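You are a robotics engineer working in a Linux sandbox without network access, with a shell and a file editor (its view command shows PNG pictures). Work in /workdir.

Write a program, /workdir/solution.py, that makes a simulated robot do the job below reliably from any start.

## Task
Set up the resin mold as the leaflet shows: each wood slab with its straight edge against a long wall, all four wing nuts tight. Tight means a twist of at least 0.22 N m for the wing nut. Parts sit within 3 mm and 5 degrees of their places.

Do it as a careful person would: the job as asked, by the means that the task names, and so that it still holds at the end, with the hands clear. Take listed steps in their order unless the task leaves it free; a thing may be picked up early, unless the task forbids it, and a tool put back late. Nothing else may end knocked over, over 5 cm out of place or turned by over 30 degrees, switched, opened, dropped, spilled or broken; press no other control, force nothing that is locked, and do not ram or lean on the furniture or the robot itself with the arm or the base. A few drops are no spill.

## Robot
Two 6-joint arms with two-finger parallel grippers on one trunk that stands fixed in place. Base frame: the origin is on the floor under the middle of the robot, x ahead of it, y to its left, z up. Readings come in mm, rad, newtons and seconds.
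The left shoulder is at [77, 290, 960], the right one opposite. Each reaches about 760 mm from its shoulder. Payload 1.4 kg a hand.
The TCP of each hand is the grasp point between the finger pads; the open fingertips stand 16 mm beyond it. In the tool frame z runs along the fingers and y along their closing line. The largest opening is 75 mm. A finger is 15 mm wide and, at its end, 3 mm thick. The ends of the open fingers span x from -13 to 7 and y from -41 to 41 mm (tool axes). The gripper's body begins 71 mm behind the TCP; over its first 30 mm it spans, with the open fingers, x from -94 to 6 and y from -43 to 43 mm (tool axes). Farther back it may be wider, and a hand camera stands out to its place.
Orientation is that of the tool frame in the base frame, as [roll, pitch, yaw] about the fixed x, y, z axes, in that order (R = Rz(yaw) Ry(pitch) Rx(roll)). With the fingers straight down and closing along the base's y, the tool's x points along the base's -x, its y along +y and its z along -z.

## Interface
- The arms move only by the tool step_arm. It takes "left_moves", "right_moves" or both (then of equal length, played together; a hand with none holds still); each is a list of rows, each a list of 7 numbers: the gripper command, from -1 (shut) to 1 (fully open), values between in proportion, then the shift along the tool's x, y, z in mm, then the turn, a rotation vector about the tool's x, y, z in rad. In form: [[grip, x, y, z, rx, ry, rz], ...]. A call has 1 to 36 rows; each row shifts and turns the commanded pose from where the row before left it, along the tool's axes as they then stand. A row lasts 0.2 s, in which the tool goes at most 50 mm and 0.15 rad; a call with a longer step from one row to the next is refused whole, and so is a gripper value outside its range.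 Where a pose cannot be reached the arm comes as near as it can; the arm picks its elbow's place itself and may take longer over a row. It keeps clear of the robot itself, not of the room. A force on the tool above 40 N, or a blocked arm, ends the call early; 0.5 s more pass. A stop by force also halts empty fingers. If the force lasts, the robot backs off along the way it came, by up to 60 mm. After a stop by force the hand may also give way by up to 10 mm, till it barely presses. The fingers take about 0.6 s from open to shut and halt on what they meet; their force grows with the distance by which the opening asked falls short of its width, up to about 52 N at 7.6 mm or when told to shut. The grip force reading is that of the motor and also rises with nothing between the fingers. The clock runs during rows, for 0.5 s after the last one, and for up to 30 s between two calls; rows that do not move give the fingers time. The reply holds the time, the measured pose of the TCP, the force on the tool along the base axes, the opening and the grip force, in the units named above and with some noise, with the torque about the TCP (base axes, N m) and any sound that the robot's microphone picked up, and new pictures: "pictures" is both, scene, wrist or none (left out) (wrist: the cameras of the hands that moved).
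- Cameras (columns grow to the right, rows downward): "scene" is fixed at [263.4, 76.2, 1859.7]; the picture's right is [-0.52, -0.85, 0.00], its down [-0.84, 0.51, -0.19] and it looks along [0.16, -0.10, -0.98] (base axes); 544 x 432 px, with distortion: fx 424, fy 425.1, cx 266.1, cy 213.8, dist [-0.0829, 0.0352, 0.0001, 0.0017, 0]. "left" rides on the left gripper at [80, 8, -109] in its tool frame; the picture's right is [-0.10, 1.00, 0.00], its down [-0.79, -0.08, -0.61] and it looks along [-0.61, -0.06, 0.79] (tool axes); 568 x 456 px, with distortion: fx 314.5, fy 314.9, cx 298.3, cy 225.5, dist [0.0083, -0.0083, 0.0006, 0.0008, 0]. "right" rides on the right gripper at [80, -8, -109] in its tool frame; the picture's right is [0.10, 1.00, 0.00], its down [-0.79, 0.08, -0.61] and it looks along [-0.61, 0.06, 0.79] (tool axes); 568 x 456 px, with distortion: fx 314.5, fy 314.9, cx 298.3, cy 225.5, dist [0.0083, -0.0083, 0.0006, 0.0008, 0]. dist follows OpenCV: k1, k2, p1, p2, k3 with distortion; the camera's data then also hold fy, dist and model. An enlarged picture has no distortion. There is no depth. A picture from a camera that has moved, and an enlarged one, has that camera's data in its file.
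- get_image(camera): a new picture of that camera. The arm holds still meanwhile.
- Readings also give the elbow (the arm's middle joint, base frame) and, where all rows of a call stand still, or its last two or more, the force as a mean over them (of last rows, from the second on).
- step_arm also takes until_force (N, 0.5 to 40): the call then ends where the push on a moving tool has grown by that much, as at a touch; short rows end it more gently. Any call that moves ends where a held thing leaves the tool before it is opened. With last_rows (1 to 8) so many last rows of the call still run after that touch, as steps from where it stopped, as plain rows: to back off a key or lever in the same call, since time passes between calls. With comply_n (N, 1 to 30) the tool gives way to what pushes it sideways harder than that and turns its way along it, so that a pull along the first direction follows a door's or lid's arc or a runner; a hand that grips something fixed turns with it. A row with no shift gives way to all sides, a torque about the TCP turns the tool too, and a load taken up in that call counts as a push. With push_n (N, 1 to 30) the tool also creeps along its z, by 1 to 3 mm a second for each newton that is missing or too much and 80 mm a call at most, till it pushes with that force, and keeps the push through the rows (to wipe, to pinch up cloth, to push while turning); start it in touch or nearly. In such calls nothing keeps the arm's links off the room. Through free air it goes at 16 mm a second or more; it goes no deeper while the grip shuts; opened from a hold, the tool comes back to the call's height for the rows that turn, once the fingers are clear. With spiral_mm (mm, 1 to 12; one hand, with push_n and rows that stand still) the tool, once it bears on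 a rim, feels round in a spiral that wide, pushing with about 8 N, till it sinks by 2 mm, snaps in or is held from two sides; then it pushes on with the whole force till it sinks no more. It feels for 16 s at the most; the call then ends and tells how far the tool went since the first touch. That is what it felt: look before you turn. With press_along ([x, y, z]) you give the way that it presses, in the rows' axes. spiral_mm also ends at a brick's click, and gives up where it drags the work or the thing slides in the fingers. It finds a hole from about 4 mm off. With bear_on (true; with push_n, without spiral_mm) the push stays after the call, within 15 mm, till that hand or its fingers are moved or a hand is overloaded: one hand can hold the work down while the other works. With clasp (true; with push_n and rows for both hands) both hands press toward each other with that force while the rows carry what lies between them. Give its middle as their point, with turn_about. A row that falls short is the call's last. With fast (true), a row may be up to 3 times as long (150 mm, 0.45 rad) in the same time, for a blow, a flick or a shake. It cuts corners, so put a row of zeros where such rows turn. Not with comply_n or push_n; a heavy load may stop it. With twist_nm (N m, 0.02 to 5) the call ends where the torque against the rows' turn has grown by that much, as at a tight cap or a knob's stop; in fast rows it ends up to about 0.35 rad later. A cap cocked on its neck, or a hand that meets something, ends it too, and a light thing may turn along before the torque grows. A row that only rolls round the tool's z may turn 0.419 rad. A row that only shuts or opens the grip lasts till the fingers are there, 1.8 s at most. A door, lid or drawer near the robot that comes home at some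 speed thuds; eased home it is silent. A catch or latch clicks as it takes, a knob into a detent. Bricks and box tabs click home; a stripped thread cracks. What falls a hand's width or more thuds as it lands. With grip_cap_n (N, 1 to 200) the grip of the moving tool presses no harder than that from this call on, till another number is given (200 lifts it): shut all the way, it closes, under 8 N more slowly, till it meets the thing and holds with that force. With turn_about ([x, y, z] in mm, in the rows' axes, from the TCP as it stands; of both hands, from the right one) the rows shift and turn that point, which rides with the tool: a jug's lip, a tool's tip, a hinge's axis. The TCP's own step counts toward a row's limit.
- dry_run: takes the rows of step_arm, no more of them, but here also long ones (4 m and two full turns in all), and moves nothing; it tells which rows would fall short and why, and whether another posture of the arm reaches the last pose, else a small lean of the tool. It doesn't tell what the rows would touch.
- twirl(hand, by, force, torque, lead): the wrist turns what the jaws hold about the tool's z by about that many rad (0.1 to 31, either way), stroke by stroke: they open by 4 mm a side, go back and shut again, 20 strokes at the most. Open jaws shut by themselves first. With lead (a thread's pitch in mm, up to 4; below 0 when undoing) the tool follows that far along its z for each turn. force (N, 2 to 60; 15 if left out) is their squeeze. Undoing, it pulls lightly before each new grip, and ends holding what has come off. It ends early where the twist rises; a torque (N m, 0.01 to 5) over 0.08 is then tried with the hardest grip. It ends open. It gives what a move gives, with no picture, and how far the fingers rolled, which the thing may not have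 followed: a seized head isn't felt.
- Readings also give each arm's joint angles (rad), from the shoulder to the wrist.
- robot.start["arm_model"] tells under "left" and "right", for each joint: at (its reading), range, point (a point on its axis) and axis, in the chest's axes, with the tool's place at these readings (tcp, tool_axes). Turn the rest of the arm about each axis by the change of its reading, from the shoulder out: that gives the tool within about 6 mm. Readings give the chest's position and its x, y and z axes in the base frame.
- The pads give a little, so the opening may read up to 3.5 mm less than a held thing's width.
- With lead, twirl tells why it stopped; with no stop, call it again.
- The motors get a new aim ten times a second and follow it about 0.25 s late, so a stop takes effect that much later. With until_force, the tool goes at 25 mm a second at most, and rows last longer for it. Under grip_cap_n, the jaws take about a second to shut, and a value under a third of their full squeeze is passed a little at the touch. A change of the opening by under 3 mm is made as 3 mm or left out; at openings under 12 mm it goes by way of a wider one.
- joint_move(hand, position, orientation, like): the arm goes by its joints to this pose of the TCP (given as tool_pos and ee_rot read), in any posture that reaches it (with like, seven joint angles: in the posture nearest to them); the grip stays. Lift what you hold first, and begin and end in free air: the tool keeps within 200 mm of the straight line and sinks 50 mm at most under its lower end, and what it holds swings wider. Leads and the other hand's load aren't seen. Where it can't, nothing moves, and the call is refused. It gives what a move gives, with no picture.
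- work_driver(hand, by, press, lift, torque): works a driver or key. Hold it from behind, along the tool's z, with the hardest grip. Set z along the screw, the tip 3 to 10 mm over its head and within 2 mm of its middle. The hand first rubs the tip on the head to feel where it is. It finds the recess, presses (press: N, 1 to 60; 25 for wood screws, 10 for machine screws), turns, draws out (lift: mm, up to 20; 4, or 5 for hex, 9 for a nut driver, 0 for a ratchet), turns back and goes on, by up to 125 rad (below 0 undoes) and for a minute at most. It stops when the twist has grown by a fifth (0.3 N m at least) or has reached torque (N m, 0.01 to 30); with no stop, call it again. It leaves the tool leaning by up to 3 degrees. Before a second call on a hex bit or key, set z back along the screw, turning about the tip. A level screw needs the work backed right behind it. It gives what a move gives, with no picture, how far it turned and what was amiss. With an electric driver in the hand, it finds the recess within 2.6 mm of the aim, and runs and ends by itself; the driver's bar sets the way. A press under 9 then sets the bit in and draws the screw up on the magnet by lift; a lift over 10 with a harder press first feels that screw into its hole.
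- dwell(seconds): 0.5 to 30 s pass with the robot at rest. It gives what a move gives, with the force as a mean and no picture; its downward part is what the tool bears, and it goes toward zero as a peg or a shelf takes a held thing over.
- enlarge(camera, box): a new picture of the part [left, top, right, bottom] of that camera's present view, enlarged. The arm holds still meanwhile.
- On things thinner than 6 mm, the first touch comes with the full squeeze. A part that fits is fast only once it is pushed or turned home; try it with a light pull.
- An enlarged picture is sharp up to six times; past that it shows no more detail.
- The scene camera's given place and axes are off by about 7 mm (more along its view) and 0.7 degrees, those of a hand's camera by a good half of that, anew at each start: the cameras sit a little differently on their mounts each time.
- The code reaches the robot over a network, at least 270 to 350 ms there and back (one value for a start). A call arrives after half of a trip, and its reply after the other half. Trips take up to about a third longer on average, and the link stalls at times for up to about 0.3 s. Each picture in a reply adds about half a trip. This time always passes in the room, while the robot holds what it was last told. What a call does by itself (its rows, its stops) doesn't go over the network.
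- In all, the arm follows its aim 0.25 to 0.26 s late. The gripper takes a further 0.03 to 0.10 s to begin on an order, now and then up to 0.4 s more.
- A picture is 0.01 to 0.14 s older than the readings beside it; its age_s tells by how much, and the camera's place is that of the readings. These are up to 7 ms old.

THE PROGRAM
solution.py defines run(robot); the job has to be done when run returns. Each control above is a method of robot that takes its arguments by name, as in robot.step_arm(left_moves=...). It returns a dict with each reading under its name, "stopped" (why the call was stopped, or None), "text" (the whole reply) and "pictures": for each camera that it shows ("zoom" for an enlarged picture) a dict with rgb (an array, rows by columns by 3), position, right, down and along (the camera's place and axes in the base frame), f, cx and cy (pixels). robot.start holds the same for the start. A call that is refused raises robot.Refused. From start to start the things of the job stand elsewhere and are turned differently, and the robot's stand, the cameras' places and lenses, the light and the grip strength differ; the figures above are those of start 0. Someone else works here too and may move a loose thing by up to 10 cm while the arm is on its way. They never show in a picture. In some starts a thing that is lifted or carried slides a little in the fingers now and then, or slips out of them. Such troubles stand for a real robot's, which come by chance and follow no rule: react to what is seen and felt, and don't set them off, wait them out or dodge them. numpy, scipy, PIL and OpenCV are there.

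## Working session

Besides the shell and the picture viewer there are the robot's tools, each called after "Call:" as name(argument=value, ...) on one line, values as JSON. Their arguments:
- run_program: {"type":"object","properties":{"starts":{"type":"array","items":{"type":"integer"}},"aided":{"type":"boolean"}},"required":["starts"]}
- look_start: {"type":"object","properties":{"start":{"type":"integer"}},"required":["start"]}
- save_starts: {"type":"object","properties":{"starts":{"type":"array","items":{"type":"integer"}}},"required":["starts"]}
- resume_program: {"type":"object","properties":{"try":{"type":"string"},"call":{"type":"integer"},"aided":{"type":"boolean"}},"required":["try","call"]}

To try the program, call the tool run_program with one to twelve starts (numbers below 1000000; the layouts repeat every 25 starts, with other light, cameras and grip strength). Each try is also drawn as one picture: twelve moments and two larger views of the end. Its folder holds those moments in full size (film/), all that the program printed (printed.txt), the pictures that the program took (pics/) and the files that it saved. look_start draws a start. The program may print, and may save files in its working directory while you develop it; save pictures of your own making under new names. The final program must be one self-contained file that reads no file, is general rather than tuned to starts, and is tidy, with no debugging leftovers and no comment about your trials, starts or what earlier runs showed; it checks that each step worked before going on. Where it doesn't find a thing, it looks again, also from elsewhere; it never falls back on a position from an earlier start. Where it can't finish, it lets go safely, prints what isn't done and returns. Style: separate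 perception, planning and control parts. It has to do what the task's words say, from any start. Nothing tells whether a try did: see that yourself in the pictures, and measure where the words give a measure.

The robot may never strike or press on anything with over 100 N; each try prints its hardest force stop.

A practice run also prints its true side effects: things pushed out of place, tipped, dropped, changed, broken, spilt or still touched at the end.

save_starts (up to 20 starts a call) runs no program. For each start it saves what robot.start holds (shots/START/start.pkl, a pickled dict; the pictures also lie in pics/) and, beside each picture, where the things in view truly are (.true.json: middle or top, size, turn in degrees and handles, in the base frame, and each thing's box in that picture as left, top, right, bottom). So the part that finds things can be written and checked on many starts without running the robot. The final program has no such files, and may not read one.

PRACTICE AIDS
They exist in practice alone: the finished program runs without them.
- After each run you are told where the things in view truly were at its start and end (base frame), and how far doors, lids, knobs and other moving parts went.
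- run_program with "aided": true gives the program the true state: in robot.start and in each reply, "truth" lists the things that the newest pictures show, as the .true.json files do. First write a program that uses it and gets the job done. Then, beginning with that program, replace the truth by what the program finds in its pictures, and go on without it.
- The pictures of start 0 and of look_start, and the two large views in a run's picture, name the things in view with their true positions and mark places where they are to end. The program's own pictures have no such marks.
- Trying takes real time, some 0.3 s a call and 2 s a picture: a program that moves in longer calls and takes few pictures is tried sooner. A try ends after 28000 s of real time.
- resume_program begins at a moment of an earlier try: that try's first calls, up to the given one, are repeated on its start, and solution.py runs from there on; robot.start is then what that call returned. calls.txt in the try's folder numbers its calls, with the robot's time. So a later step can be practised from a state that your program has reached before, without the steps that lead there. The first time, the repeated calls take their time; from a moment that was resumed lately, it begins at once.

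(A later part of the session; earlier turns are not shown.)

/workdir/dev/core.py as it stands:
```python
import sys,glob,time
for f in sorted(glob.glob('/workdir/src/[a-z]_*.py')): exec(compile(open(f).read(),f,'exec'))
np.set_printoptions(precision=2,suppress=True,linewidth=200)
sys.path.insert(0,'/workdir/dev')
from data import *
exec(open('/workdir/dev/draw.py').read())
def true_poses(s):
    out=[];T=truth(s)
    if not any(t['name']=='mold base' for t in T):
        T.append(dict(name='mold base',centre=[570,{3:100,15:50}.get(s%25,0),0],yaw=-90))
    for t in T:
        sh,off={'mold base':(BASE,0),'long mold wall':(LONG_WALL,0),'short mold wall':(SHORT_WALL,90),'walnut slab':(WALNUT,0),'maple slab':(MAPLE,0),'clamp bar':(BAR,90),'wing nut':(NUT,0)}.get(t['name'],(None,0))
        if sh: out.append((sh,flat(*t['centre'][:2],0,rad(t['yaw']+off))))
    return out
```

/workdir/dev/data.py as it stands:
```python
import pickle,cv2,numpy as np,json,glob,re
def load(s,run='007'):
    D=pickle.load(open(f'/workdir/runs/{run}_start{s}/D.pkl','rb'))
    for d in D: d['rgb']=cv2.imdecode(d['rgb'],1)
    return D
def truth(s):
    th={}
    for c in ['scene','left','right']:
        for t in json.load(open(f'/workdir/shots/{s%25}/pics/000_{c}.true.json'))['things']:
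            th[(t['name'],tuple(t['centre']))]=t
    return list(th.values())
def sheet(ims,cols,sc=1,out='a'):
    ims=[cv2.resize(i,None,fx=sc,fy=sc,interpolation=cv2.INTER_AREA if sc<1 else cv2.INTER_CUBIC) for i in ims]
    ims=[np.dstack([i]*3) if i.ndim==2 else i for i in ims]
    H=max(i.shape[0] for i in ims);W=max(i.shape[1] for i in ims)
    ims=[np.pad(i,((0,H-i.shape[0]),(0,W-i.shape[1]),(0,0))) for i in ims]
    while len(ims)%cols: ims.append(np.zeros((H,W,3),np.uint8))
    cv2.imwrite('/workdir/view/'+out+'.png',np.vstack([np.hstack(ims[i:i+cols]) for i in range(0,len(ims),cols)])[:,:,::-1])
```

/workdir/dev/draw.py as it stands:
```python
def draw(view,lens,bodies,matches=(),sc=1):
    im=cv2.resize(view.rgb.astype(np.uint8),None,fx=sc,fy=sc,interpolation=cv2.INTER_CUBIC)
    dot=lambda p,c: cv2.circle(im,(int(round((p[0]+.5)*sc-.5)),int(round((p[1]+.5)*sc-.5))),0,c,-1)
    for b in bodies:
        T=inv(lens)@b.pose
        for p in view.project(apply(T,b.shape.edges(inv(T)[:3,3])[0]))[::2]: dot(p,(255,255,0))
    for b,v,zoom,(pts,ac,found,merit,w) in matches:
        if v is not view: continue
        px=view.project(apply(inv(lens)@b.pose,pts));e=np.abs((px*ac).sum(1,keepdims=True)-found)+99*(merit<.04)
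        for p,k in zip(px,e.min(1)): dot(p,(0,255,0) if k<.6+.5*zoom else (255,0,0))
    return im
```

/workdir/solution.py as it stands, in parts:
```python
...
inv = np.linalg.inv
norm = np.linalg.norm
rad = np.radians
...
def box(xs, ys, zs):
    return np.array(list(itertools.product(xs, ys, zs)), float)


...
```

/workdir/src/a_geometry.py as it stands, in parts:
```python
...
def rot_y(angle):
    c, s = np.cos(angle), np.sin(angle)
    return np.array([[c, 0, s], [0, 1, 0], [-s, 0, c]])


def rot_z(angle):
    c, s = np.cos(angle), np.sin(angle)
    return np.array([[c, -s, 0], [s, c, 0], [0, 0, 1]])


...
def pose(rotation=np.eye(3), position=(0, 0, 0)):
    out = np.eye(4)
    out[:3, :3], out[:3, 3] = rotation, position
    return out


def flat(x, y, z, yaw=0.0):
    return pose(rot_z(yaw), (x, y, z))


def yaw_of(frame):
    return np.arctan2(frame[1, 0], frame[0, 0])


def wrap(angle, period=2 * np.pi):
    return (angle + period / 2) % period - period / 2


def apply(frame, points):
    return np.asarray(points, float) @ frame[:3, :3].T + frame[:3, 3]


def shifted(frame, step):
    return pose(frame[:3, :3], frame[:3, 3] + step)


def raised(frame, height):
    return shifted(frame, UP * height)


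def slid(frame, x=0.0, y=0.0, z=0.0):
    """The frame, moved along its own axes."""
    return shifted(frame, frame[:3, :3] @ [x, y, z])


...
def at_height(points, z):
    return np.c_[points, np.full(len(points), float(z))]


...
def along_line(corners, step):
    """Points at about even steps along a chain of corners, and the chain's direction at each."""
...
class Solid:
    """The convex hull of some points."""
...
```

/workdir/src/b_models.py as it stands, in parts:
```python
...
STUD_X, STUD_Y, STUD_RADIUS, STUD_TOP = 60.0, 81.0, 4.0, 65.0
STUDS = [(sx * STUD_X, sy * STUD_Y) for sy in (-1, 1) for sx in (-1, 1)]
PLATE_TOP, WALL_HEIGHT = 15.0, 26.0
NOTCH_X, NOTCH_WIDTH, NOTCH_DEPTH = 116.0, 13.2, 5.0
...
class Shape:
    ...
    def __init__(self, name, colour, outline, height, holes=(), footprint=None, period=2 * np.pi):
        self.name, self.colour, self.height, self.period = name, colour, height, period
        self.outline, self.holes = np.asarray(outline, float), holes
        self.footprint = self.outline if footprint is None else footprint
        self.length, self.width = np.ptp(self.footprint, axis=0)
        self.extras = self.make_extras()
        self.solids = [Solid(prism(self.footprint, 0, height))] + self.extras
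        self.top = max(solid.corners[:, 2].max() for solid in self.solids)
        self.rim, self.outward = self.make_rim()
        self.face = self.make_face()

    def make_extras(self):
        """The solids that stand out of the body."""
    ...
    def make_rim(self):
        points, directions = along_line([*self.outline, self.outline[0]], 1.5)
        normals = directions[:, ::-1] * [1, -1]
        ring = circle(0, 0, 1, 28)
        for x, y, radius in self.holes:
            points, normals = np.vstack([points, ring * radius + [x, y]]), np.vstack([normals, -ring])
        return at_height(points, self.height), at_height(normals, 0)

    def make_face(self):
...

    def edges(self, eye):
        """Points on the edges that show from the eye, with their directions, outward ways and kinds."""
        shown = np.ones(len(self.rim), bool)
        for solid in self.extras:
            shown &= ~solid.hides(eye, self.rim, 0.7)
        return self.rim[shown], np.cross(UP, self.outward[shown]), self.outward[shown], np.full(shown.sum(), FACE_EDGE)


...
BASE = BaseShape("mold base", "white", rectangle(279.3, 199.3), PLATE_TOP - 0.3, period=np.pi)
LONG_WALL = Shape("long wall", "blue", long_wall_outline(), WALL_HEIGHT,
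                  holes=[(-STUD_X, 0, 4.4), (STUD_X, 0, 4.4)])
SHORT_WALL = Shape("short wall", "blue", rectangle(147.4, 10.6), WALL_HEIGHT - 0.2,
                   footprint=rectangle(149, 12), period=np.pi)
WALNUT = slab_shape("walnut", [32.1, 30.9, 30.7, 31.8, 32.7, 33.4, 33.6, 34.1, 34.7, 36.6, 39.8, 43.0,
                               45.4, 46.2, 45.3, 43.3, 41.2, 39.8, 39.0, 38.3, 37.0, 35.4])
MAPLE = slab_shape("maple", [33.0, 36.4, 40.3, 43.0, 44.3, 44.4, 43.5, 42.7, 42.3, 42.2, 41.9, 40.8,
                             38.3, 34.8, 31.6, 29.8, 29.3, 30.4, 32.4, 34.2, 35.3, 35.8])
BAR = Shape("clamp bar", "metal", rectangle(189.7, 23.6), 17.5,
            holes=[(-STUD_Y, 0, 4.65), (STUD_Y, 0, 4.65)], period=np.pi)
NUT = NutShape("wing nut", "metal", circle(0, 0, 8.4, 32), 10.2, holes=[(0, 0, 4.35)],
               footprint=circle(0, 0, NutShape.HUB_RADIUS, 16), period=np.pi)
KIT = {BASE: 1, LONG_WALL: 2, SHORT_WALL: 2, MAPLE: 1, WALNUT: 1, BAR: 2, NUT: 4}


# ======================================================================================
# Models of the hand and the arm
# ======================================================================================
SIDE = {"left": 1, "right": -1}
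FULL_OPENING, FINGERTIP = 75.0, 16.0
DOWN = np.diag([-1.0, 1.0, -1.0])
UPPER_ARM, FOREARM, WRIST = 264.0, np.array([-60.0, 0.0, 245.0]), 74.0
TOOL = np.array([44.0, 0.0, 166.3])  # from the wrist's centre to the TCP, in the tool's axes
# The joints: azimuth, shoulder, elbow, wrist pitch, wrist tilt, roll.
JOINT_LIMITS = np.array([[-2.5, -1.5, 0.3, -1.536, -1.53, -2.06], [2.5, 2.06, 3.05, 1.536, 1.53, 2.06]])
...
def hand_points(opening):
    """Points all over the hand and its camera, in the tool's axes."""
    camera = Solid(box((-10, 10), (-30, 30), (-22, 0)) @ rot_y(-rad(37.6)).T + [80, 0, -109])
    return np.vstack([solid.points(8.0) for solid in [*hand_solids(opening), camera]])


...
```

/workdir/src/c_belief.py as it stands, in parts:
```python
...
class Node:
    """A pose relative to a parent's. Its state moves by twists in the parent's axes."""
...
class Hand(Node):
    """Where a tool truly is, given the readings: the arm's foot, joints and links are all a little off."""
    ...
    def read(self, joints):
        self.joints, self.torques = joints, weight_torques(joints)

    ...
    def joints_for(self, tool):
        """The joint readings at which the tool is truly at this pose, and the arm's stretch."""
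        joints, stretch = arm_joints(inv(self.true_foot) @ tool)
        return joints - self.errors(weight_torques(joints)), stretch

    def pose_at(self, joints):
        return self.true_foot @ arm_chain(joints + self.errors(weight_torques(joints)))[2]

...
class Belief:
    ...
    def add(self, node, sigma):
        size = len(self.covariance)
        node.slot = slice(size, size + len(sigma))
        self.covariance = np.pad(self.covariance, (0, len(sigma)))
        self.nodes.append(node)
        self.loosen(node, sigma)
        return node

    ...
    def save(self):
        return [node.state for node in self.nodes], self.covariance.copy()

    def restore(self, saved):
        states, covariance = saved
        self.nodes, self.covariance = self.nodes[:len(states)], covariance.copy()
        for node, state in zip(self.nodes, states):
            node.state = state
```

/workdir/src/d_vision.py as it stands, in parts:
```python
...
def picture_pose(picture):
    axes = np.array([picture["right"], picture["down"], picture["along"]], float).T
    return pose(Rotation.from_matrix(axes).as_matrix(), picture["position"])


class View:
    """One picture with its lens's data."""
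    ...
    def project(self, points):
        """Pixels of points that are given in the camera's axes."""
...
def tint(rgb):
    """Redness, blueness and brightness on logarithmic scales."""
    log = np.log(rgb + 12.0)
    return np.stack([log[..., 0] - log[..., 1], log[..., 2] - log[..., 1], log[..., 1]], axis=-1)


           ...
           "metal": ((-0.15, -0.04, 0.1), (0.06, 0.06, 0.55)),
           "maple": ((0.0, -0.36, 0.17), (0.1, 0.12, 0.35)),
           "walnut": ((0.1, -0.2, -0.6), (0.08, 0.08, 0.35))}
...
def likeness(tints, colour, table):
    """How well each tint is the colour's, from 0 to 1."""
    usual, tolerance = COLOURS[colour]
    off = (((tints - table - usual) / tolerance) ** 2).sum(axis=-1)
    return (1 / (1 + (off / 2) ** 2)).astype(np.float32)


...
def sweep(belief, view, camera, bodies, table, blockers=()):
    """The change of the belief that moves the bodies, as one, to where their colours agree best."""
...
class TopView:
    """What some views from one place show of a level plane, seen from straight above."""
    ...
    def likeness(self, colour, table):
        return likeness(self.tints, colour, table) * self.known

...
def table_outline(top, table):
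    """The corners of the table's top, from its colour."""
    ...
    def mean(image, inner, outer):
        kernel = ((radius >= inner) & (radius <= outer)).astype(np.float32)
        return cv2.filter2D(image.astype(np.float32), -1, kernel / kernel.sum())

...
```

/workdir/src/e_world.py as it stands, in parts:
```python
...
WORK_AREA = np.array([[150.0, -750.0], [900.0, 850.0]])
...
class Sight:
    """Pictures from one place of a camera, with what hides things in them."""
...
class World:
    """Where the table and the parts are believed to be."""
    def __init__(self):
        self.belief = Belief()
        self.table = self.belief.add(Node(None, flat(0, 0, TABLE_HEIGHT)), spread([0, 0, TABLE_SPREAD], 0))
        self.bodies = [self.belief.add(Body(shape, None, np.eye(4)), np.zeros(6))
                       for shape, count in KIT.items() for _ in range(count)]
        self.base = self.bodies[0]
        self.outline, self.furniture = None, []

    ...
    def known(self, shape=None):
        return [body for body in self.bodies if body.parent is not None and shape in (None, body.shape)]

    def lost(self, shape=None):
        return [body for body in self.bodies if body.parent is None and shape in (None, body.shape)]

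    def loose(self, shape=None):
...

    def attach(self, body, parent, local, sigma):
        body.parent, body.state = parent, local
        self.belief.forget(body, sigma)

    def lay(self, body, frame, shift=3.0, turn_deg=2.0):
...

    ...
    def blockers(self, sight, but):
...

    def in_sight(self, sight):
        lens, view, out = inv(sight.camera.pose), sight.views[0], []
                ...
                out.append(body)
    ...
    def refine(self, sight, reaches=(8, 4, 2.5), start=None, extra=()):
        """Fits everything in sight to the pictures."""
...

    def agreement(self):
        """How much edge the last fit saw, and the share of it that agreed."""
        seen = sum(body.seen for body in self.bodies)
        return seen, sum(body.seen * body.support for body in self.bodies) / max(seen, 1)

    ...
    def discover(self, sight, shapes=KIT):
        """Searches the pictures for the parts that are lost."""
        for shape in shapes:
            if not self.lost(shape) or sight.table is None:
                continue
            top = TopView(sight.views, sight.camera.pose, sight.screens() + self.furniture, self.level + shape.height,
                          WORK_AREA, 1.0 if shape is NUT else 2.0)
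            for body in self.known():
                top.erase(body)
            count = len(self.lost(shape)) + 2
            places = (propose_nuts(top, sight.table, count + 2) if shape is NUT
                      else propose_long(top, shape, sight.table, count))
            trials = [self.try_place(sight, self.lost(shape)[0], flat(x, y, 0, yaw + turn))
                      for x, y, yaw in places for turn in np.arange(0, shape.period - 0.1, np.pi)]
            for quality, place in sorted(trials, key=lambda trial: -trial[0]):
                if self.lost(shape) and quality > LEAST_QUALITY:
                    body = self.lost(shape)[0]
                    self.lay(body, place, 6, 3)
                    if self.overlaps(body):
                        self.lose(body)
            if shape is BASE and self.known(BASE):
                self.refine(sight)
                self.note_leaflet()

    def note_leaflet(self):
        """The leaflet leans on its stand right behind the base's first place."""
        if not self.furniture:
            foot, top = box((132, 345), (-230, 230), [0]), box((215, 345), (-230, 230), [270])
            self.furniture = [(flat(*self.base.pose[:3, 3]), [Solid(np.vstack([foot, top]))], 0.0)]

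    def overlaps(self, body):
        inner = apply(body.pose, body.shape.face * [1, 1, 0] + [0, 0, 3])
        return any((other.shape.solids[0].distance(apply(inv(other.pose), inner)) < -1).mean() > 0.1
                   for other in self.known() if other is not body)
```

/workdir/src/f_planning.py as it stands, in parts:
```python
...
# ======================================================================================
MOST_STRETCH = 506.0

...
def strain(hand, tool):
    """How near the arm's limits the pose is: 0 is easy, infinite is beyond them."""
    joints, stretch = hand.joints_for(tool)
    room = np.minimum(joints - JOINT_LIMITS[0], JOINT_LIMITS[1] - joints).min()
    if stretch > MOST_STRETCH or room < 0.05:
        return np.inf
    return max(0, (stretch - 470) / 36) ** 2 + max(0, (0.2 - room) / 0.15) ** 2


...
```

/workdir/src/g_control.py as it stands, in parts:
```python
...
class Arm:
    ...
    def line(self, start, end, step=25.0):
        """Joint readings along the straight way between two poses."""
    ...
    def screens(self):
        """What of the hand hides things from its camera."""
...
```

View /workdir/view/a.png

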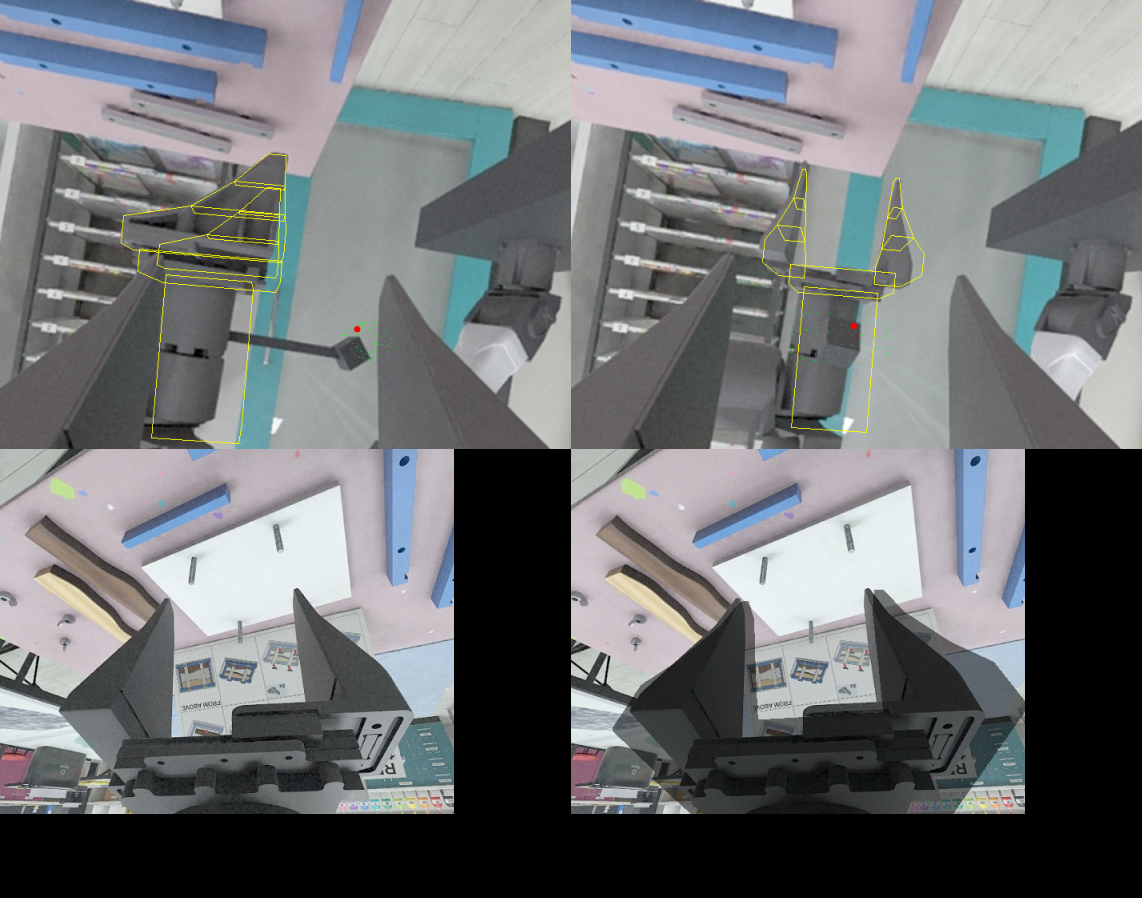

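```bash
cd /workdir; python - <<'E'
s=open('src/b_models.py').read()
s=s.replace('''        self.rim, self.outward = self.make_rim()
        self.face = self.make_face()
''','''        self.rim, self.outward = self.make_rim()
        self.face = self.make_face()
        self.sole = at_height(along_line([*self.footprint, self.footprint[0]], 6.0)[0], 0)
''')
s=s.replace('''    def edges(self, eye):
        """Points on the edges that show''','''    def sides(self, x):
        """Where the two long sides are that pads at this x meet."""
        points = along_line([*self.footprint, self.footprint[0]], 1.0)[0]
        ys = points[np.abs(points[:, 0] - x) < 7, 1]
        return ys.min(), ys.max()

    def edges(self, eye):
        """Points on the edges that show''')
s=s.replace('''KIT = {BASE: 1,''','''LEAFLET_WIDTH, LEAFLET_HEIGHT, LEAFLET_DEPTH, LEAFLET_SLOPE = 420.0, 270.0, 200.0, 0.32
KIT = {BASE: 1,''')
s=s.replace('''MAPLE: 1, WALNUT: 1, BAR: 2, NUT: 4}
''','''MAPLE: 1, WALNUT: 1, BAR: 2, NUT: 4}

# Where the leaflet puts each part, in the base's axes: x to the robot's right, y away from it.
INNER_FACE, SLAB_TOP = STUD_Y - LONG_WALL.width / 2, PLATE_TOP + WALNUT.height
BAR_TOP = SLAB_TOP + BAR.height
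NEAR_WALL, FAR_WALL = flat(0, -STUD_Y, PLATE_TOP), flat(0, STUD_Y, PLATE_TOP, np.pi)
SHORT_WALL_PLACES = [flat(side * NOTCH_X, 0, PLATE_TOP, np.pi / 2) for side in (-1, 1)]
SLAB_PLACES = {WALNUT: flat(0, WALNUT.width / 2 - INNER_FACE, PLATE_TOP),
               MAPLE: flat(0, INNER_FACE - MAPLE.width / 2, PLATE_TOP, np.pi)}
BAR_PLACES = [flat(side * STUD_X, 0, SLAB_TOP, np.pi / 2) for side in (-1, 1)]
NUT_PLACES = [flat(x, y, BAR_TOP) for x, y in STUDS]
''')
open('src/b_models.py','w').write(s)

s=open('src/e_world.py').read()
a=s.index('            if shape is BASE and self.known(BASE):');b=s.index('    def overlaps(self, body):')
s=s[:a]+'''            if shape is BASE and self.known(BASE):
                self.refine(sight)
                if self.base.pose[0, 1] < 0:
                    self.base.state = self.base.state @ flat(0, 0, 0, np.pi)
                if self.leaflet is None:
                    self.find_leaflet(sight)

    def find_leaflet(self, sight):
        """The leaflet leans on its stand behind the base's first place: finds its lower edge against the table."""
        view, lens, half = sight.views[0], inv(sight.camera.pose), LEAFLET_WIDTH / 2
        table = likeness(tint(cv2.blur(view.rgb, (3, 3))), "table", sight.table)

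        def band(ys, heights):
            return np.array([(LEAFLET_SLOPE * z, y, z) for y in ys for z in heights])

        across, heights = np.linspace(10 - half, half - 10, 15), range(15, 90, 10)
        probes = [(band(across, [0]) - [8, 0, 0], 1), (band(across, [15]), -1),
                  (band((-half - 10, half + 10), heights), 1), (band((10 - half, half - 10), heights), -1)]

        def contrast(frame):
            pixels = (view.project(apply(lens @ frame, points))[None].astype(np.float32) for points, _ in probes)
            return sum(sign * cv2.remap(table, spots, None, cv2.INTER_LINEAR).mean()
                       for spots, (_, sign) in zip(pixels, probes))

        x, y = self.base.pose[:2, 3]
        foot = max((flat(x + dx, y + dy, self.level, rad(yaw)) for dx in range(112, 190, 7)
                    for dy in range(-140, 141, 7) for yaw in (-5, -2, 0, 2, 5)), key=contrast)
        self.leaflet = self.belief.add(Node(self.table, inv(self.table.pose) @ foot), np.zeros(6))

    def furniture(self):
        """The leaflet on its stand, as blockers."""
        if self.leaflet is None:
            return []
        ys = (-LEAFLET_WIDTH / 2 - 8, LEAFLET_WIDTH / 2 + 8)
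        steps = [Solid(box((LEAFLET_SLOPE * z - 5, LEAFLET_DEPTH), ys, (0, z + 30)))
                 for z in np.arange(0, LEAFLET_HEIGHT, 30)]
        return [(self.leaflet.pose, steps, 0.0)]

'''+s[b:]
s=s.replace('self.outline, self.furniture = None, []','self.outline, self.leaflet = None, None').replace('sight.screens() + self.furniture,','sight.screens() + self.furniture(),')
open('src/e_world.py','w').write(s)
E
cat > dev/t12.py <<'E'
exec(open('/workdir/dev/core.py').read())
import pickle
ims=[]
for s in range(25):
    st=pickle.load(open(f'shots/{s}/start.pkl','rb'));p=st['pictures']['scene'];V=View(p);W=World();cam=Node(None,picture_pose(p))
    B=[P for sh,P in true_poses(s) if sh is BASE][0];W.lay(W.base,B);t=time.time();W.find_leaflet(Sight(cam,[V],list))
    L=[t for t in truth(s) if 'leaflet' in t['name']]
    P=W.leaflet.pose
    if L: print(s,P[:2,3]-L[0]['centre'][:2],round(np.degrees(yaw_of(P))-L[0]['yaw']-90),end=' | ')
print(time.time()-t)
E
python dev/t12.py
```

```text
13 [-95.   8.] -1 | 0.35376834869384766
```

```bash
cd /workdir; python - <<'E'
s=open('dev/t12.py').read()
s=s.replace("print(time.time()-t)","""    im=p['rgb'].copy();px=V.project(apply(inv(cam.pose)@P,[(0,-210,0),(0,210,0),(LEAFLET_SLOPE*265,210,265),(LEAFLET_SLOPE*265,-210,265)]))
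    cv2.polylines(im,[px.round().astype(np.int32)],True,(255,0,0),1);c=np.clip(px.mean(0).astype(int),(125,95),(544-125,300));ims.append(im[c[1]-95:c[1]+95,c[0]-125:c[0]+125])
sheet(ims,5)""")
open('dev/t12.py','w').write(s)
E
python dev/t12.py
```

```text
13 [-95.   8.] -1 | 
```

View /workdir/view/a.png

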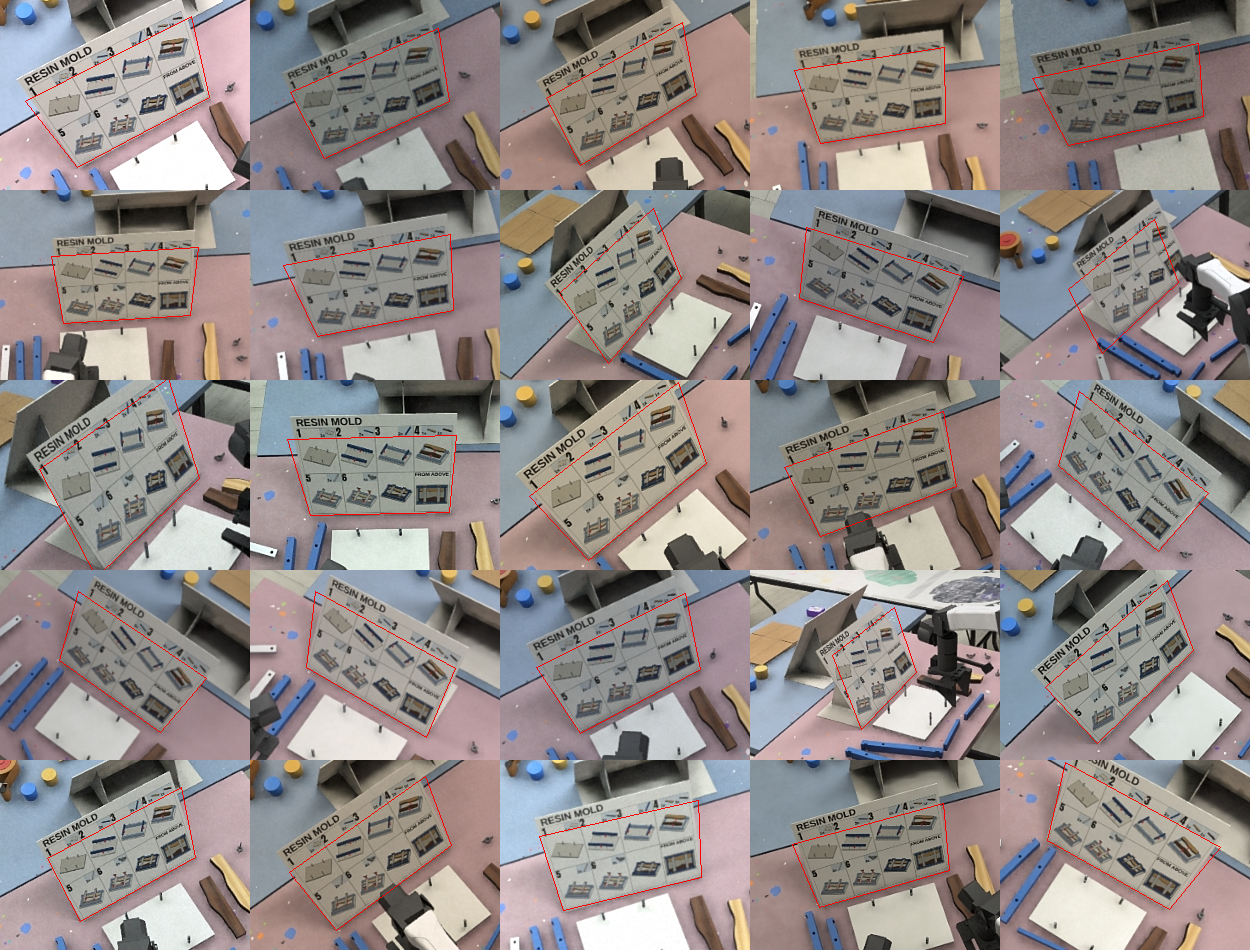

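```bash
cd /workdir; python - <<'E'
s=open('src/e_world.py').read()
a=s.index('    def find_leaflet(self, sight):');b=s.index('        x, y = self.base.pose[:2, 3]')
s=s[:a]+'''    def find_leaflet(self, sight):
        """The leaflet leans on its stand behind the base's first place: finds the outline of its grey sheet."""
        view, lens, half = sight.views[0], inv(sight.camera.pose), LEAFLET_WIDTH / 2
        grey = likeness(tint(cv2.blur(view.rgb, (2, 2))), "paper", sight.table)
        rim, ways = along_line([(half, 0), (half, LEAFLET_HEIGHT), (-half, LEAFLET_HEIGHT), (-half, 0), (half, 0)], 20)
        inward = ways[:, ::-1] * [-1, 1]
        bands = np.array([rim + 6 * inward, rim - 6 * inward]) @ [[0, 1, 0], [LEAFLET_SLOPE, 0, 1]]

        def contrast(frame):
            pixels = view.project(apply(lens @ frame, bands)).astype(np.float32)
            inner, outer = cv2.remap(grey, pixels, None, cv2.INTER_LINEAR)
            return (inner - 0.7 * outer).mean()

'''+s[b:]
s=s.replace('LEAFLET_SLOPE * z - 5','0.85 * LEAFLET_SLOPE * z - 5').replace('range(112, 190, 7)','range(112, 190, 6)').replace('range(-140, 141, 7) for yaw in (-5, -2, 0, 2, 5)','range(-140, 141, 6) for yaw in range(-6, 7, 2)')
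open('src/e_world.py','w').write(s)
s=open('src/d_vision.py').read()
s=s.replace('''           "maple":''','''           "paper": ((-0.15, -0.08, 0.0), (0.07, 0.08, 0.4)),
           "maple":''')
open('src/d_vision.py','w').write(s)
s=open('src/b_models.py').read()
s=s.replace('420.0, 270.0, 200.0, 0.32','420.0, 265.0, 200.0, 0.53')
open('src/b_models.py','w').write(s)
E
python dev/t12.py
```

```text
13 [-93.   8.] -3 | 
```

View /workdir/view/a.png

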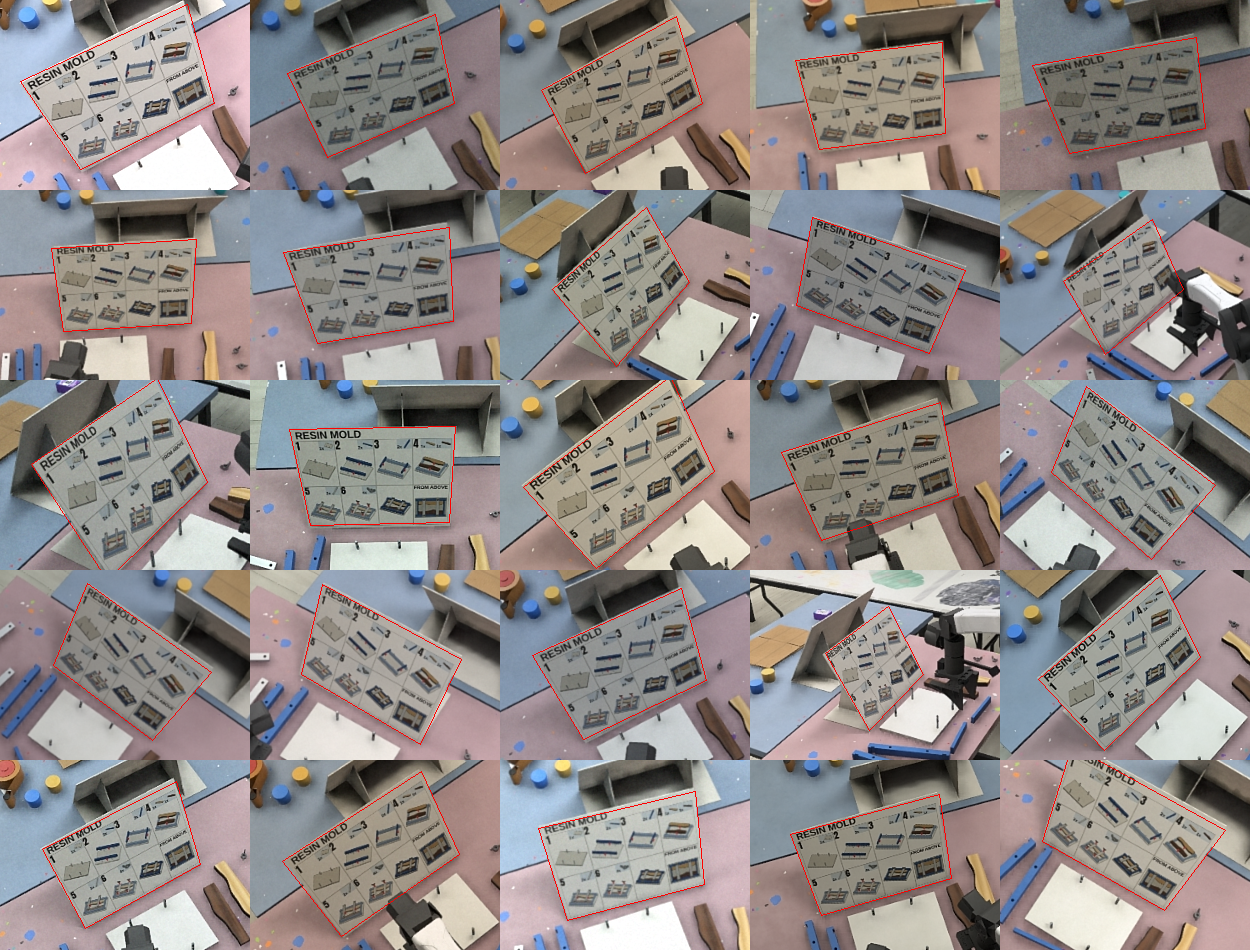

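```bash
cd /workdir; python - <<'E'
s=open('src/e_world.py').read()
s=s.replace('''        foot = max((flat(x + dx, y + dy, self.level, rad(yaw)) for dx in range(112, 190, 6)
                    for dy in range(-140, 141, 6) for yaw in range(-6, 7, 2)), key=contrast)
        self.leaflet = self.belief.add(Node(self.table, inv(self.table.pose) @ foot), np.zeros(6))
''','''        self.leaflet = max((flat(x + dx, y + dy, self.level, rad(yaw)) for dx in range(112, 190, 6)
                            for dy in range(-140, 141, 6) for yaw in range(-6, 7, 2)), key=contrast)

    def find_outline(self, sight):
        self.outline = table_outline(TopView(sight.views, sight.camera.pose, [], self.level, WORK_AREA, 2.0), sight.table)

    def on_table(self, points):
        """How far inside the table's edges each point is."""
        outline = self.outline.astype(np.float32)
        return np.array([cv2.pointPolygonTest(outline, (float(x), float(y)), True) for x, y, *_ in points])
''').replace('return [(self.leaflet.pose, steps, 0.0)]','return [(self.leaflet, steps, 0.0)]')
s=s.replace('''    def attach(self, body, parent, local, sigma):''','''    def mounted(self, shape=None):
        return [body for body in self.known(shape) if body.parent is self.base]

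    def resting(self):
        return [body for body in self.known() if not isinstance(body.parent, Hand)]

    def attach(self, body, parent, local, sigma):''')
s=s.replace('''    def agreement(self):''','''    def update(self, sight, doubted=(), wide=False):
        """Fits all in sight; where that goes badly, it first searches by colour, also for each doubted body."""
        before, outcomes = self.belief.save(), []
        large = [body for body in self.in_sight(sight) if body.shape is not NUT]
        held = [body for body in large if body.parent is sight.camera.parent]
        groups = [None, [body for body in large if body not in held]][::-1 if wide else 1]
        for group in groups + [[body] for body in doubted if body in large]:
            if group is not None and (not group or sight.table is None):
                continue
            self.belief.restore(before)
            self.refine(sight, start=group and sweep(self.belief, sight.views[0], sight.camera, group, sight.table,
                                                     sight.screens()))
            seen, share = self.agreement()
            outcomes.append((seen * (share - 0.5), self.belief.save(), [(body.seen, body.support) for body in self.bodies]))
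            if share > 0.8 and all(body.support > 0.7 for body in doubted):
                break
        _, best, tallies = max(outcomes, key=lambda outcome: outcome[0])
        self.belief.restore(best)
        for body, tally in zip(self.bodies, tallies):
            body.seen, body.support = tally

    def agreement(self):''')
open('src/e_world.py','w').write(s)

s=open('src/f_planning.py').read()
s=s.replace('MOST_STRETCH = 506.0','MOST_STRETCH = 511.0')
s=s.replace('''    return max(0, (stretch - 470) / 36) ** 2 + max(0, (0.2 - room) / 0.15) ** 2
''','''    return max(0, (stretch - 470) / 30) ** 2 + max(0, (0.2 - room) / 0.12) ** 2


def drawn_in(hand, tool, radius=np.inf):
    """The pose, moved toward the arm's foot till it is within the radius and within reach."""
    way = (tool[:3, 3] - hand.foot[:3, 3]) * [1, 1, 0]
    for distance in np.arange(min(radius, norm(way)), 180, -4):
        nearer = shifted(tool, way * (distance / norm(way) - 1))
        if strain(hand, nearer) < np.inf:
            return nearer
    return None
''')
s+='''

class Relief:
    """How high things stand on the table, as a grid. Zones are outlines to keep free."""
    STEP = 2.0

    def __init__(self, world, but=(), zones=()):
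        self.level, self.grown = world.level, {}
        layers = [(outline, self.level + 5) for outline in zones]
        solids = [(frame, solid) for frame, steps, _ in world.furniture() for solid in steps]
        for body in world.resting():
            if body not in but:
                solids += [(body.pose, solid) for solid in body.shape.extras]
                corners = apply(body.pose, at_height(body.shape.footprint, body.shape.height))
                layers.append((corners, corners[:, 2].max()))
        for frame, solid in solids:
            corners = apply(frame, solid.corners)
            layers.append((cv2.convexHull(corners[:, :2].astype(np.float32))[:, 0], corners[:, 2].max()))
        self.heights = np.full(self.cells(WORK_AREA[1])[::-1], self.level, np.float32)
        for outline, top in sorted(layers, key=lambda layer: layer[1]):
            cv2.fillPoly(self.heights, [self.cells(outline)], float(top))

    def cells(self, points):
        return ((points[..., :2] - WORK_AREA[0]) / self.STEP).round().astype(np.int32)

    def clearance(self, points, margin):
        """How high the points are over everything within the margin to their sides."""
        if margin not in self.grown:
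            size = 2 * round(margin / self.STEP) + 1
            self.grown[margin] = cv2.dilate(self.heights, cv2.getStructuringElement(cv2.MORPH_ELLIPSE, (size, size)))
        columns, rows = np.clip(self.cells(points), 0, np.array(self.heights.shape[::-1]) - 1).T
        return (points[:, 2] - self.grown[margin][rows, columns]).min()


def hover(hand, relief, points, tool, least):
    """The lowest pose over the given one in which the points, in the tool's axes, are well clear."""
    for height in range(least, 200, 10):
        above = drawn_in(hand, raised(tool, height))
        if above is not None and relief.clearance(apply(above, points), 12) > 10:
            return above
    return None


def route(hand, relief, points, goal):
    """Joint readings that lead from where the hand is to the goal, with the points clear of everything."""
    first, last = hand.joints, hand.joints_for(goal)[0]
    ends = [hand.pose, goal]
    tight = [min(10, relief.clearance(apply(end, points), 12)) for end in ends]
    ways = [[]]
    for height, radius in itertools.product((110, 140, 180), (np.inf, 420, 320)):
        vias = [drawn_in(hand, raised(end, max(0, relief.level + height - end[2, 3])), radius) for end in ends]
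        if all(via is not None for via in vias):
            vias = [hand.joints_for(via)[0] for via in vias]
            ways += [vias[:1], vias[1:], vias]

    def shortfall(way):
        worst = 0.0
        for a, b in zip([first, *way], [*way, last]):
            for joints in np.linspace(a, b, 2 + int(np.abs((b - a) * [30, 20, 20, 15, 15, 8]).max())):
                tool = hand.pose_at(joints)
                wanted = min(25, *(gap - 2 + 0.15 * norm(tool[:3, 3] - end[:3, 3]) for gap, end in zip(tight, ends)))
                worst = max(worst, wanted - relief.clearance(apply(tool, points), 12))
        return worst

    ways.sort(key=lambda way: np.abs(np.diff([first, *way, last], axis=0)).sum() + 0.1 * len(way))
    free = next((way for way in ways if shortfall(way) == 0), None)
    return [*(min(ways, key=shortfall) if free is None else free), last]


class Grasp:
    """A way to hold a part by its long sides, with the tool leaning about its closing line."""
    TIP_HEIGHTS = {LONG_WALL: 6.0, SHORT_WALL: 7.0, WALNUT: 3.5, MAPLE: 3.5, BAR: 6.0, NUT: 2.5}

    def __init__(self, shape, offset, turn, lean):
        low, high = shape.sides(offset)
        self.shape, self.width = shape, high - low
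        self.opening = 48.0 if shape is NUT else min(FULL_OPENING, self.width + 16)
        rotation = rot_z(turn) @ rot_y(-lean) @ DOWN
        tips, pinch = box((-7, 6), [0], [FINGERTIP]) @ rotation.T, rotation[:, 2] * (14 if shape is NUT else 8)
        self.tool = pose(rotation, (offset - pinch[0], (low + high) / 2 - pinch[1],
                                    self.TIP_HEIGHTS[shape] - tips[:, 2].min()))
        slope = np.subtract(shape.sides(offset + 4), shape.sides(offset - 4))[1] / 8 if shape in SLAB_PLACES else 0
        self.cost = (offset / 30) ** 2 + (lean / rad(25)) ** 2 + (slope / 0.25) ** 2
        self.exact = abs(offset) <= 40 and abs(lean) < rad(36)
        if shape is NUT:
            self.cost += min(2.0, (wrap(turn, np.pi) / rad(20)) ** 2)
            self.exact = abs(wrap(turn, np.pi)) < rad(16) and lean == 0

    def strain(self, hand, frame):
        return strain(hand, frame @ self.tool)

    def fits(self, relief, frame, opening):
        return relief.clearance(apply(frame @ self.tool, hand_points(round(opening))), 2) > 1


@functools.cache
def grasps(shape):
    """The ways to hold a shape, the best first."""
    if shape is NUT:
        ways = itertools.product([0], rad(np.arange(0, 360, 15)), rad([0, 15, 30, 40, 47, 53]))
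    else:
        offsets = [offset for offset in range(-60, 61, 10) if abs(offset) < shape.length / 3]
        ways = itertools.product(offsets, (0, np.pi), rad([-22, -11, 0, 10, 20, 28, 35, 43]))
    return sorted((Grasp(shape, *way) for way in ways), key=lambda grasp: grasp.cost)


def holds(arms, relief, frame, candidates, opening=None):
    """The cost of each pair of an arm and a grasp that works on a part at this pose."""
    out = {}
    for grasp in candidates:
        costs = {(arm, grasp): grasp.cost / 2 + grasp.strain(arm.hand, frame) for arm in arms}
        if min(costs.values()) < np.inf and grasp.fits(relief, frame, opening(grasp) if opening else grasp.opening):
            out.update((hold, cost) for hold, cost in costs.items() if cost < np.inf)
    return out


def free_places(world, relief, shape):
    """Places on the table, near the robot, where a part has room all round."""
    out, near = [], world.outline[:, 0].min()
    for x, y in itertools.product(np.arange(max(near + 30, 280), 560, 30), np.arange(-540, 700, 30)):
        for yaw in np.arange(0, shape.period - 0.1, np.pi / 6):
            place = flat(x, y, world.level, yaw)
            sole = apply(place, np.vstack([shape.sole, shape.sole * 0.4]))
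            if relief.clearance(sole, 24) > -1 and world.on_table(sole[:len(shape.sole):4]).min() > 15:
                out.append(place)
    return out


class Transfer:
    """One carry of a part: by which arm, in which grasp and to which pose; final unless to a stop on the way."""

    def __init__(self, cost, body, hold, place, final):
        self.cost, self.body, (self.arm, self.grasp), self.place, self.final = cost, body, hold, place, final


def release_opening(grasp):
    return grasp.opening if grasp.shape is NUT else grasp.width + 6


def plan_transfer(world, arms, body, goals, zones=()):
    """The next carry that brings a part toward one of the goals, or just out of the zones; None if it is out of reach."""
    shape, others = body.shape, Relief(world, [body])
    starts = holds(arms, Relief(world), body.pose, grasps(shape))
    exact = [grasp for grasp in grasps(shape) if grasp.exact]
    ends = {}
    for goal in goals:
        for (arm, grasp), cost in holds(arms, others, goal, exact, release_opening).items():
            cost += grasp.strain(arm.hand, raised(goal, 55)) / 2
            if cost < ends.get((arm, grasp), (np.inf,))[0]:
                ends[arm, grasp] = cost, goal
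    plans = [Transfer(starts[hold] + cost, body, hold, goal, True) for hold, (cost, goal) in ends.items() if hold in starts]
    best = min(plans, key=lambda plan: plan.cost, default=None)
    if not starts or (goals and not ends) or (best and best.cost < 4):
        return best

    firsts = sorted(starts, key=starts.get)[:25]
    seconds = sorted(ends, key=lambda hold: ends[hold][0])[:25]
    places = free_places(world, Relief(world, [body], zones), shape)
    for place in sorted(places, key=lambda place: norm(place[:2, 3] - body.pose[:2, 3])):
        toll = 2 + norm(place[:2, 3] - body.pose[:2, 3]) / 250
        if best and toll + starts[firsts[0]] + (ends[seconds[0]][0] if goals else 0) > best.cost:
            break

        def cheapest(choices, cost_of):
            for arm, grasp in choices:
                cost = cost_of((arm, grasp)) + grasp.cost / 2 + grasp.strain(arm.hand, place)
                if cost < np.inf and grasp.fits(others, place, grasp.opening):
                    return cost, (arm, grasp)
            return np.inf, None

        onward = cheapest(seconds, lambda hold: ends[hold][0])[0] if goals else 0
        cost, hold = cheapest(firsts, starts.get) if onward < np.inf else (np.inf, None)
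        if toll + cost + onward < (best.cost if best else np.inf):
            best = Transfer(toll + cost + onward, body, hold, place, False)
    return best
'''
open('src/f_planning.py','w').write(s)
E
cat > dev/t13.py <<'E'
# offline: plan every transfer of the job from the true layouts
exec(open('/workdir/dev/core.py').read())
class A:
    def __init__(s,n): s.name=n;s.hand=Hand(pose(position=(60,300*SIDE[n],960)))
arms=[A(n) for n in SIDE]
def sym(shape,local): return [local@flat(0,0,0,a) for a in np.arange(0,2*np.pi-.1,shape.period)]
def desc(p): 
    g=p.grasp;return '%s%s(%.1f o%d l%d)'%(p.arm.name[0].upper(),'!' if p.final else '>',p.cost,g.tool[0,3],np.degrees(np.arcsin(g.tool[:3,2]@[*(-g.tool[:2,0]/norm(g.tool[:2,0])),0])))
for s in map(int,sys.argv[1:]):
    W=World();t=time.time()
    for sh,P in true_poses(s): W.lay(W.lost(sh)[0],P)
    bx,by=W.base.pose[:2,3];W.leaflet=flat(bx+135,by,740);W.outline=np.array([(bx-238,by-550),(bx-238,by+550),(bx+330,by+550),(bx+330,by-550)])
    out=[]
    def do(shape,local,zones=(),body=None,use=arms):
        for k in range(4):
            goals=[W.base.pose@l for l in sym(shape,local)] if local is not None else []
            if shape is NUT: goals=[W.base.pose@local@flat(0,0,0,a) for a in rad(np.arange(0,360,45))]
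            B=[body] if body else W.loose(shape)
            if shape is NUT: B=[min(B,key=lambda b:norm(b.pose[:2,3]-[60,-300]))]
            plans=[p for b in B if (p:=plan_transfer(W,use,b,goals,zones))]
            if not plans:
                b=B[0];out.append(shape.name[:2]+' NONE');W.attach(b,W.base,local,np.zeros(6));return
            p=min(plans,key=lambda p:p.cost);out.append(shape.name[:2]+desc(p));body=p.body
            if p.final: W.attach(p.body,W.base,local,np.zeros(6));return
            W.lay(p.body,p.place)
            if local is None: return
    zone=[np.array([(200,by-150),(200,by+150),(bx+100,by+150),(bx+100,by-150)])]
    do(LONG_WALL,NEAR_WALL,zone)
    for b in W.loose(SHORT_WALL): do(SHORT_WALL,None,zone,b)
    W.lay(W.base,flat(max(bx-238+104,420),by,0,-np.pi/2))
    do(LONG_WALL,FAR_WALL)
    for l in SHORT_WALL_PLACES: do(SHORT_WALL,l)
    for sh in (MAPLE,WALNUT): do(sh,slid(SLAB_PLACES[sh],0,14,0))
    for l in BAR_PLACES: do(BAR,l)
    W.lay(W.base,flat(W.base.pose[0,3],max(by,260),0,-np.pi/2))
    for l in NUT_PLACES: do(NUT,l)
    print(s,'%ds'%(time.time()-t),' '.join(out),flush=True)
E
python dev/t13.py 0 1 8 21
```

```text
0 7s loL!(1.0 o-12 l20) shL>(2.6 o0 l0) shR>(2.5 o0 l0) lo NONE shL!(0.0 o0 l0) shR!(0.0 o0 l0) maR!(0.8 o-12 l20) waR>(4.0 o7 l20) waR!(0.4 o10 l0) clL!(0.1 o0 l0) clL!(0.8 o-12 l20) wiR>(3.4 o0 l0) wiL!(0.0 o0 l0) wiR>(3.5 o0 l0) wiL!(0.0 o0 l0) wiR>(3.3 o0 l0) wiL!(0.0 o0 l0) wiR>(9.1 o2 l47) wiL!(0.0 o0 l0)
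1 3s loL!(0.2 o-1 l10) shL>(2.5 o0 l0) shL>(3.5 o0 l0) loL!(4.1 o-12 l20) shL!(0.0 o0 l0) shL!(0.2 o-1 l10) ma NONE waL!(2.9 o-12 l20) clL!(0.4 o-11 l10) clL!(0.6 o-2 l20) wiR>(2.9 o0 l0) wiL!(0.0 o0 l0) wiR>(2.8 o0 l0) wiL!(0.0 o0 l0) wiR>(3.5 o-3 l14) wiL!(0.0 o0 l0) wi NONE
8 5s loL!(1.0 o-12 l20) shL>(3.0 o-1 l10) shR>(2.6 o0 l0) loL>(5.3 o-11 l10) loL!(1.9 o13 l28) shL!(0.0 o0 l0) shR!(0.0 o0 l0) maR!(0.8 o-12 l20) waR>(3.7 o8 l10) waR!(0.4 o10 l0) clL!(0.2 o-1 l10) clL!(1.2 o2 l20) wiR>(4.2 o3 l14) wiL!(0.0 o0 l0) wiR>(6.7 o6 l30) wiL!(0.0 o0 l0) wiR>(5.1 o-6 l29) wiL!(0.0 o0 l0) wi NONE
21 4s loL!(0.0 o0 l0) shL>(2.3 o0 l0) shL>(3.9 o0 l0) loL!(0.0 o0 l0) shL!(0.0 o0 l0) shL!(0.0 o0 l0) maL!(1.3 o-12 l20) waL!(0.6 o8 l10) clL!(0.0 o0 l0) clL!(0.2 o1 l-11) wiR>(2.6 o0 l0) wiL!(0.0 o0 l0) wiR>(2.8 o0 l0) wiL!(0.0 o0 l0) wiR>(3.2 o-3 l14) wiL!(0.0 o0 l0) wiR>(4.3 o6 l29) wiL!(0.0 o0 l0)
```

```bash
cd /workdir; python - <<'E'
s=open('dev/t13.py').read()
s=s.replace("out.append(shape.name[:2]+' NONE')","out.append(shape.name[:2]+' NONE[%d,%d]'%(len(holds(arms,Relief(W),b.pose,grasps(shape))),sum(len(holds(arms,Relief(W,[b]),g,[x for x in grasps(shape) if x.exact],release_opening)) for g in goals)))")
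s=s.replace("' '.join(out),flush","' '.join(o for o in out if 'NONE' in o or float(o.split('(')[1].split()[0])>(4 if '!' in o else 7)),flush")
open('dev/t13.py','w').write(s)
E
(python dev/t13.py $(seq 0 12) > /tmp/a.txt & python dev/t13.py $(seq 13 24) > /tmp/b.txt; wait; cat /tmp/a.txt /tmp/b.txt)
```

```text
0 9s lo NONE[48,64] wiR>(9.1 o2 l47)
1 4s loL!(4.1 o-12 l20) ma NONE[78,37] wi NONE[0,32]
2 7s cl NONE[0,170]
3 6s wiR>(9.0 o0 l47)
4 6s lo NONE[75,64] wiR>(9.2 o-10 l53)
5 4s ma NONE[64,37] cl NONE[0,156]
6 5s 
7 6s lo NONE[83,64]
8 5s wi NONE[0,32]
9 5s 
10 7s lo NONE[48,64] cl NONE[0,166] wiR>(8.4 o-2 l39)
11 6s wa NONE[66,39] wiR>(11.5 o-2 l53)
12 5s waL!(4.3 o-14 l35) wiR>(8.1 o-2 l39) wi NONE[0,32]
13 7s 
14 5s wi NONE[0,32]
15 6s 
16 7s cl NONE[0,166] wiR>(11.4 o7 l52)
17 6s lo NONE[68,64] wiR>(9.1 o10 l53)
18 5s 
19 8s lo NONE[68,64] clL>(9.0 o-35 l43) wiR>(7.7 o-10 l47)
20 6s 
21 4s 
22 6s lo NONE[66,64]
23 7s wiR>(7.2 o-3 l29) wiR>(8.2 o9 l46)
24 6s wiR>(9.5 o11 l53)
```

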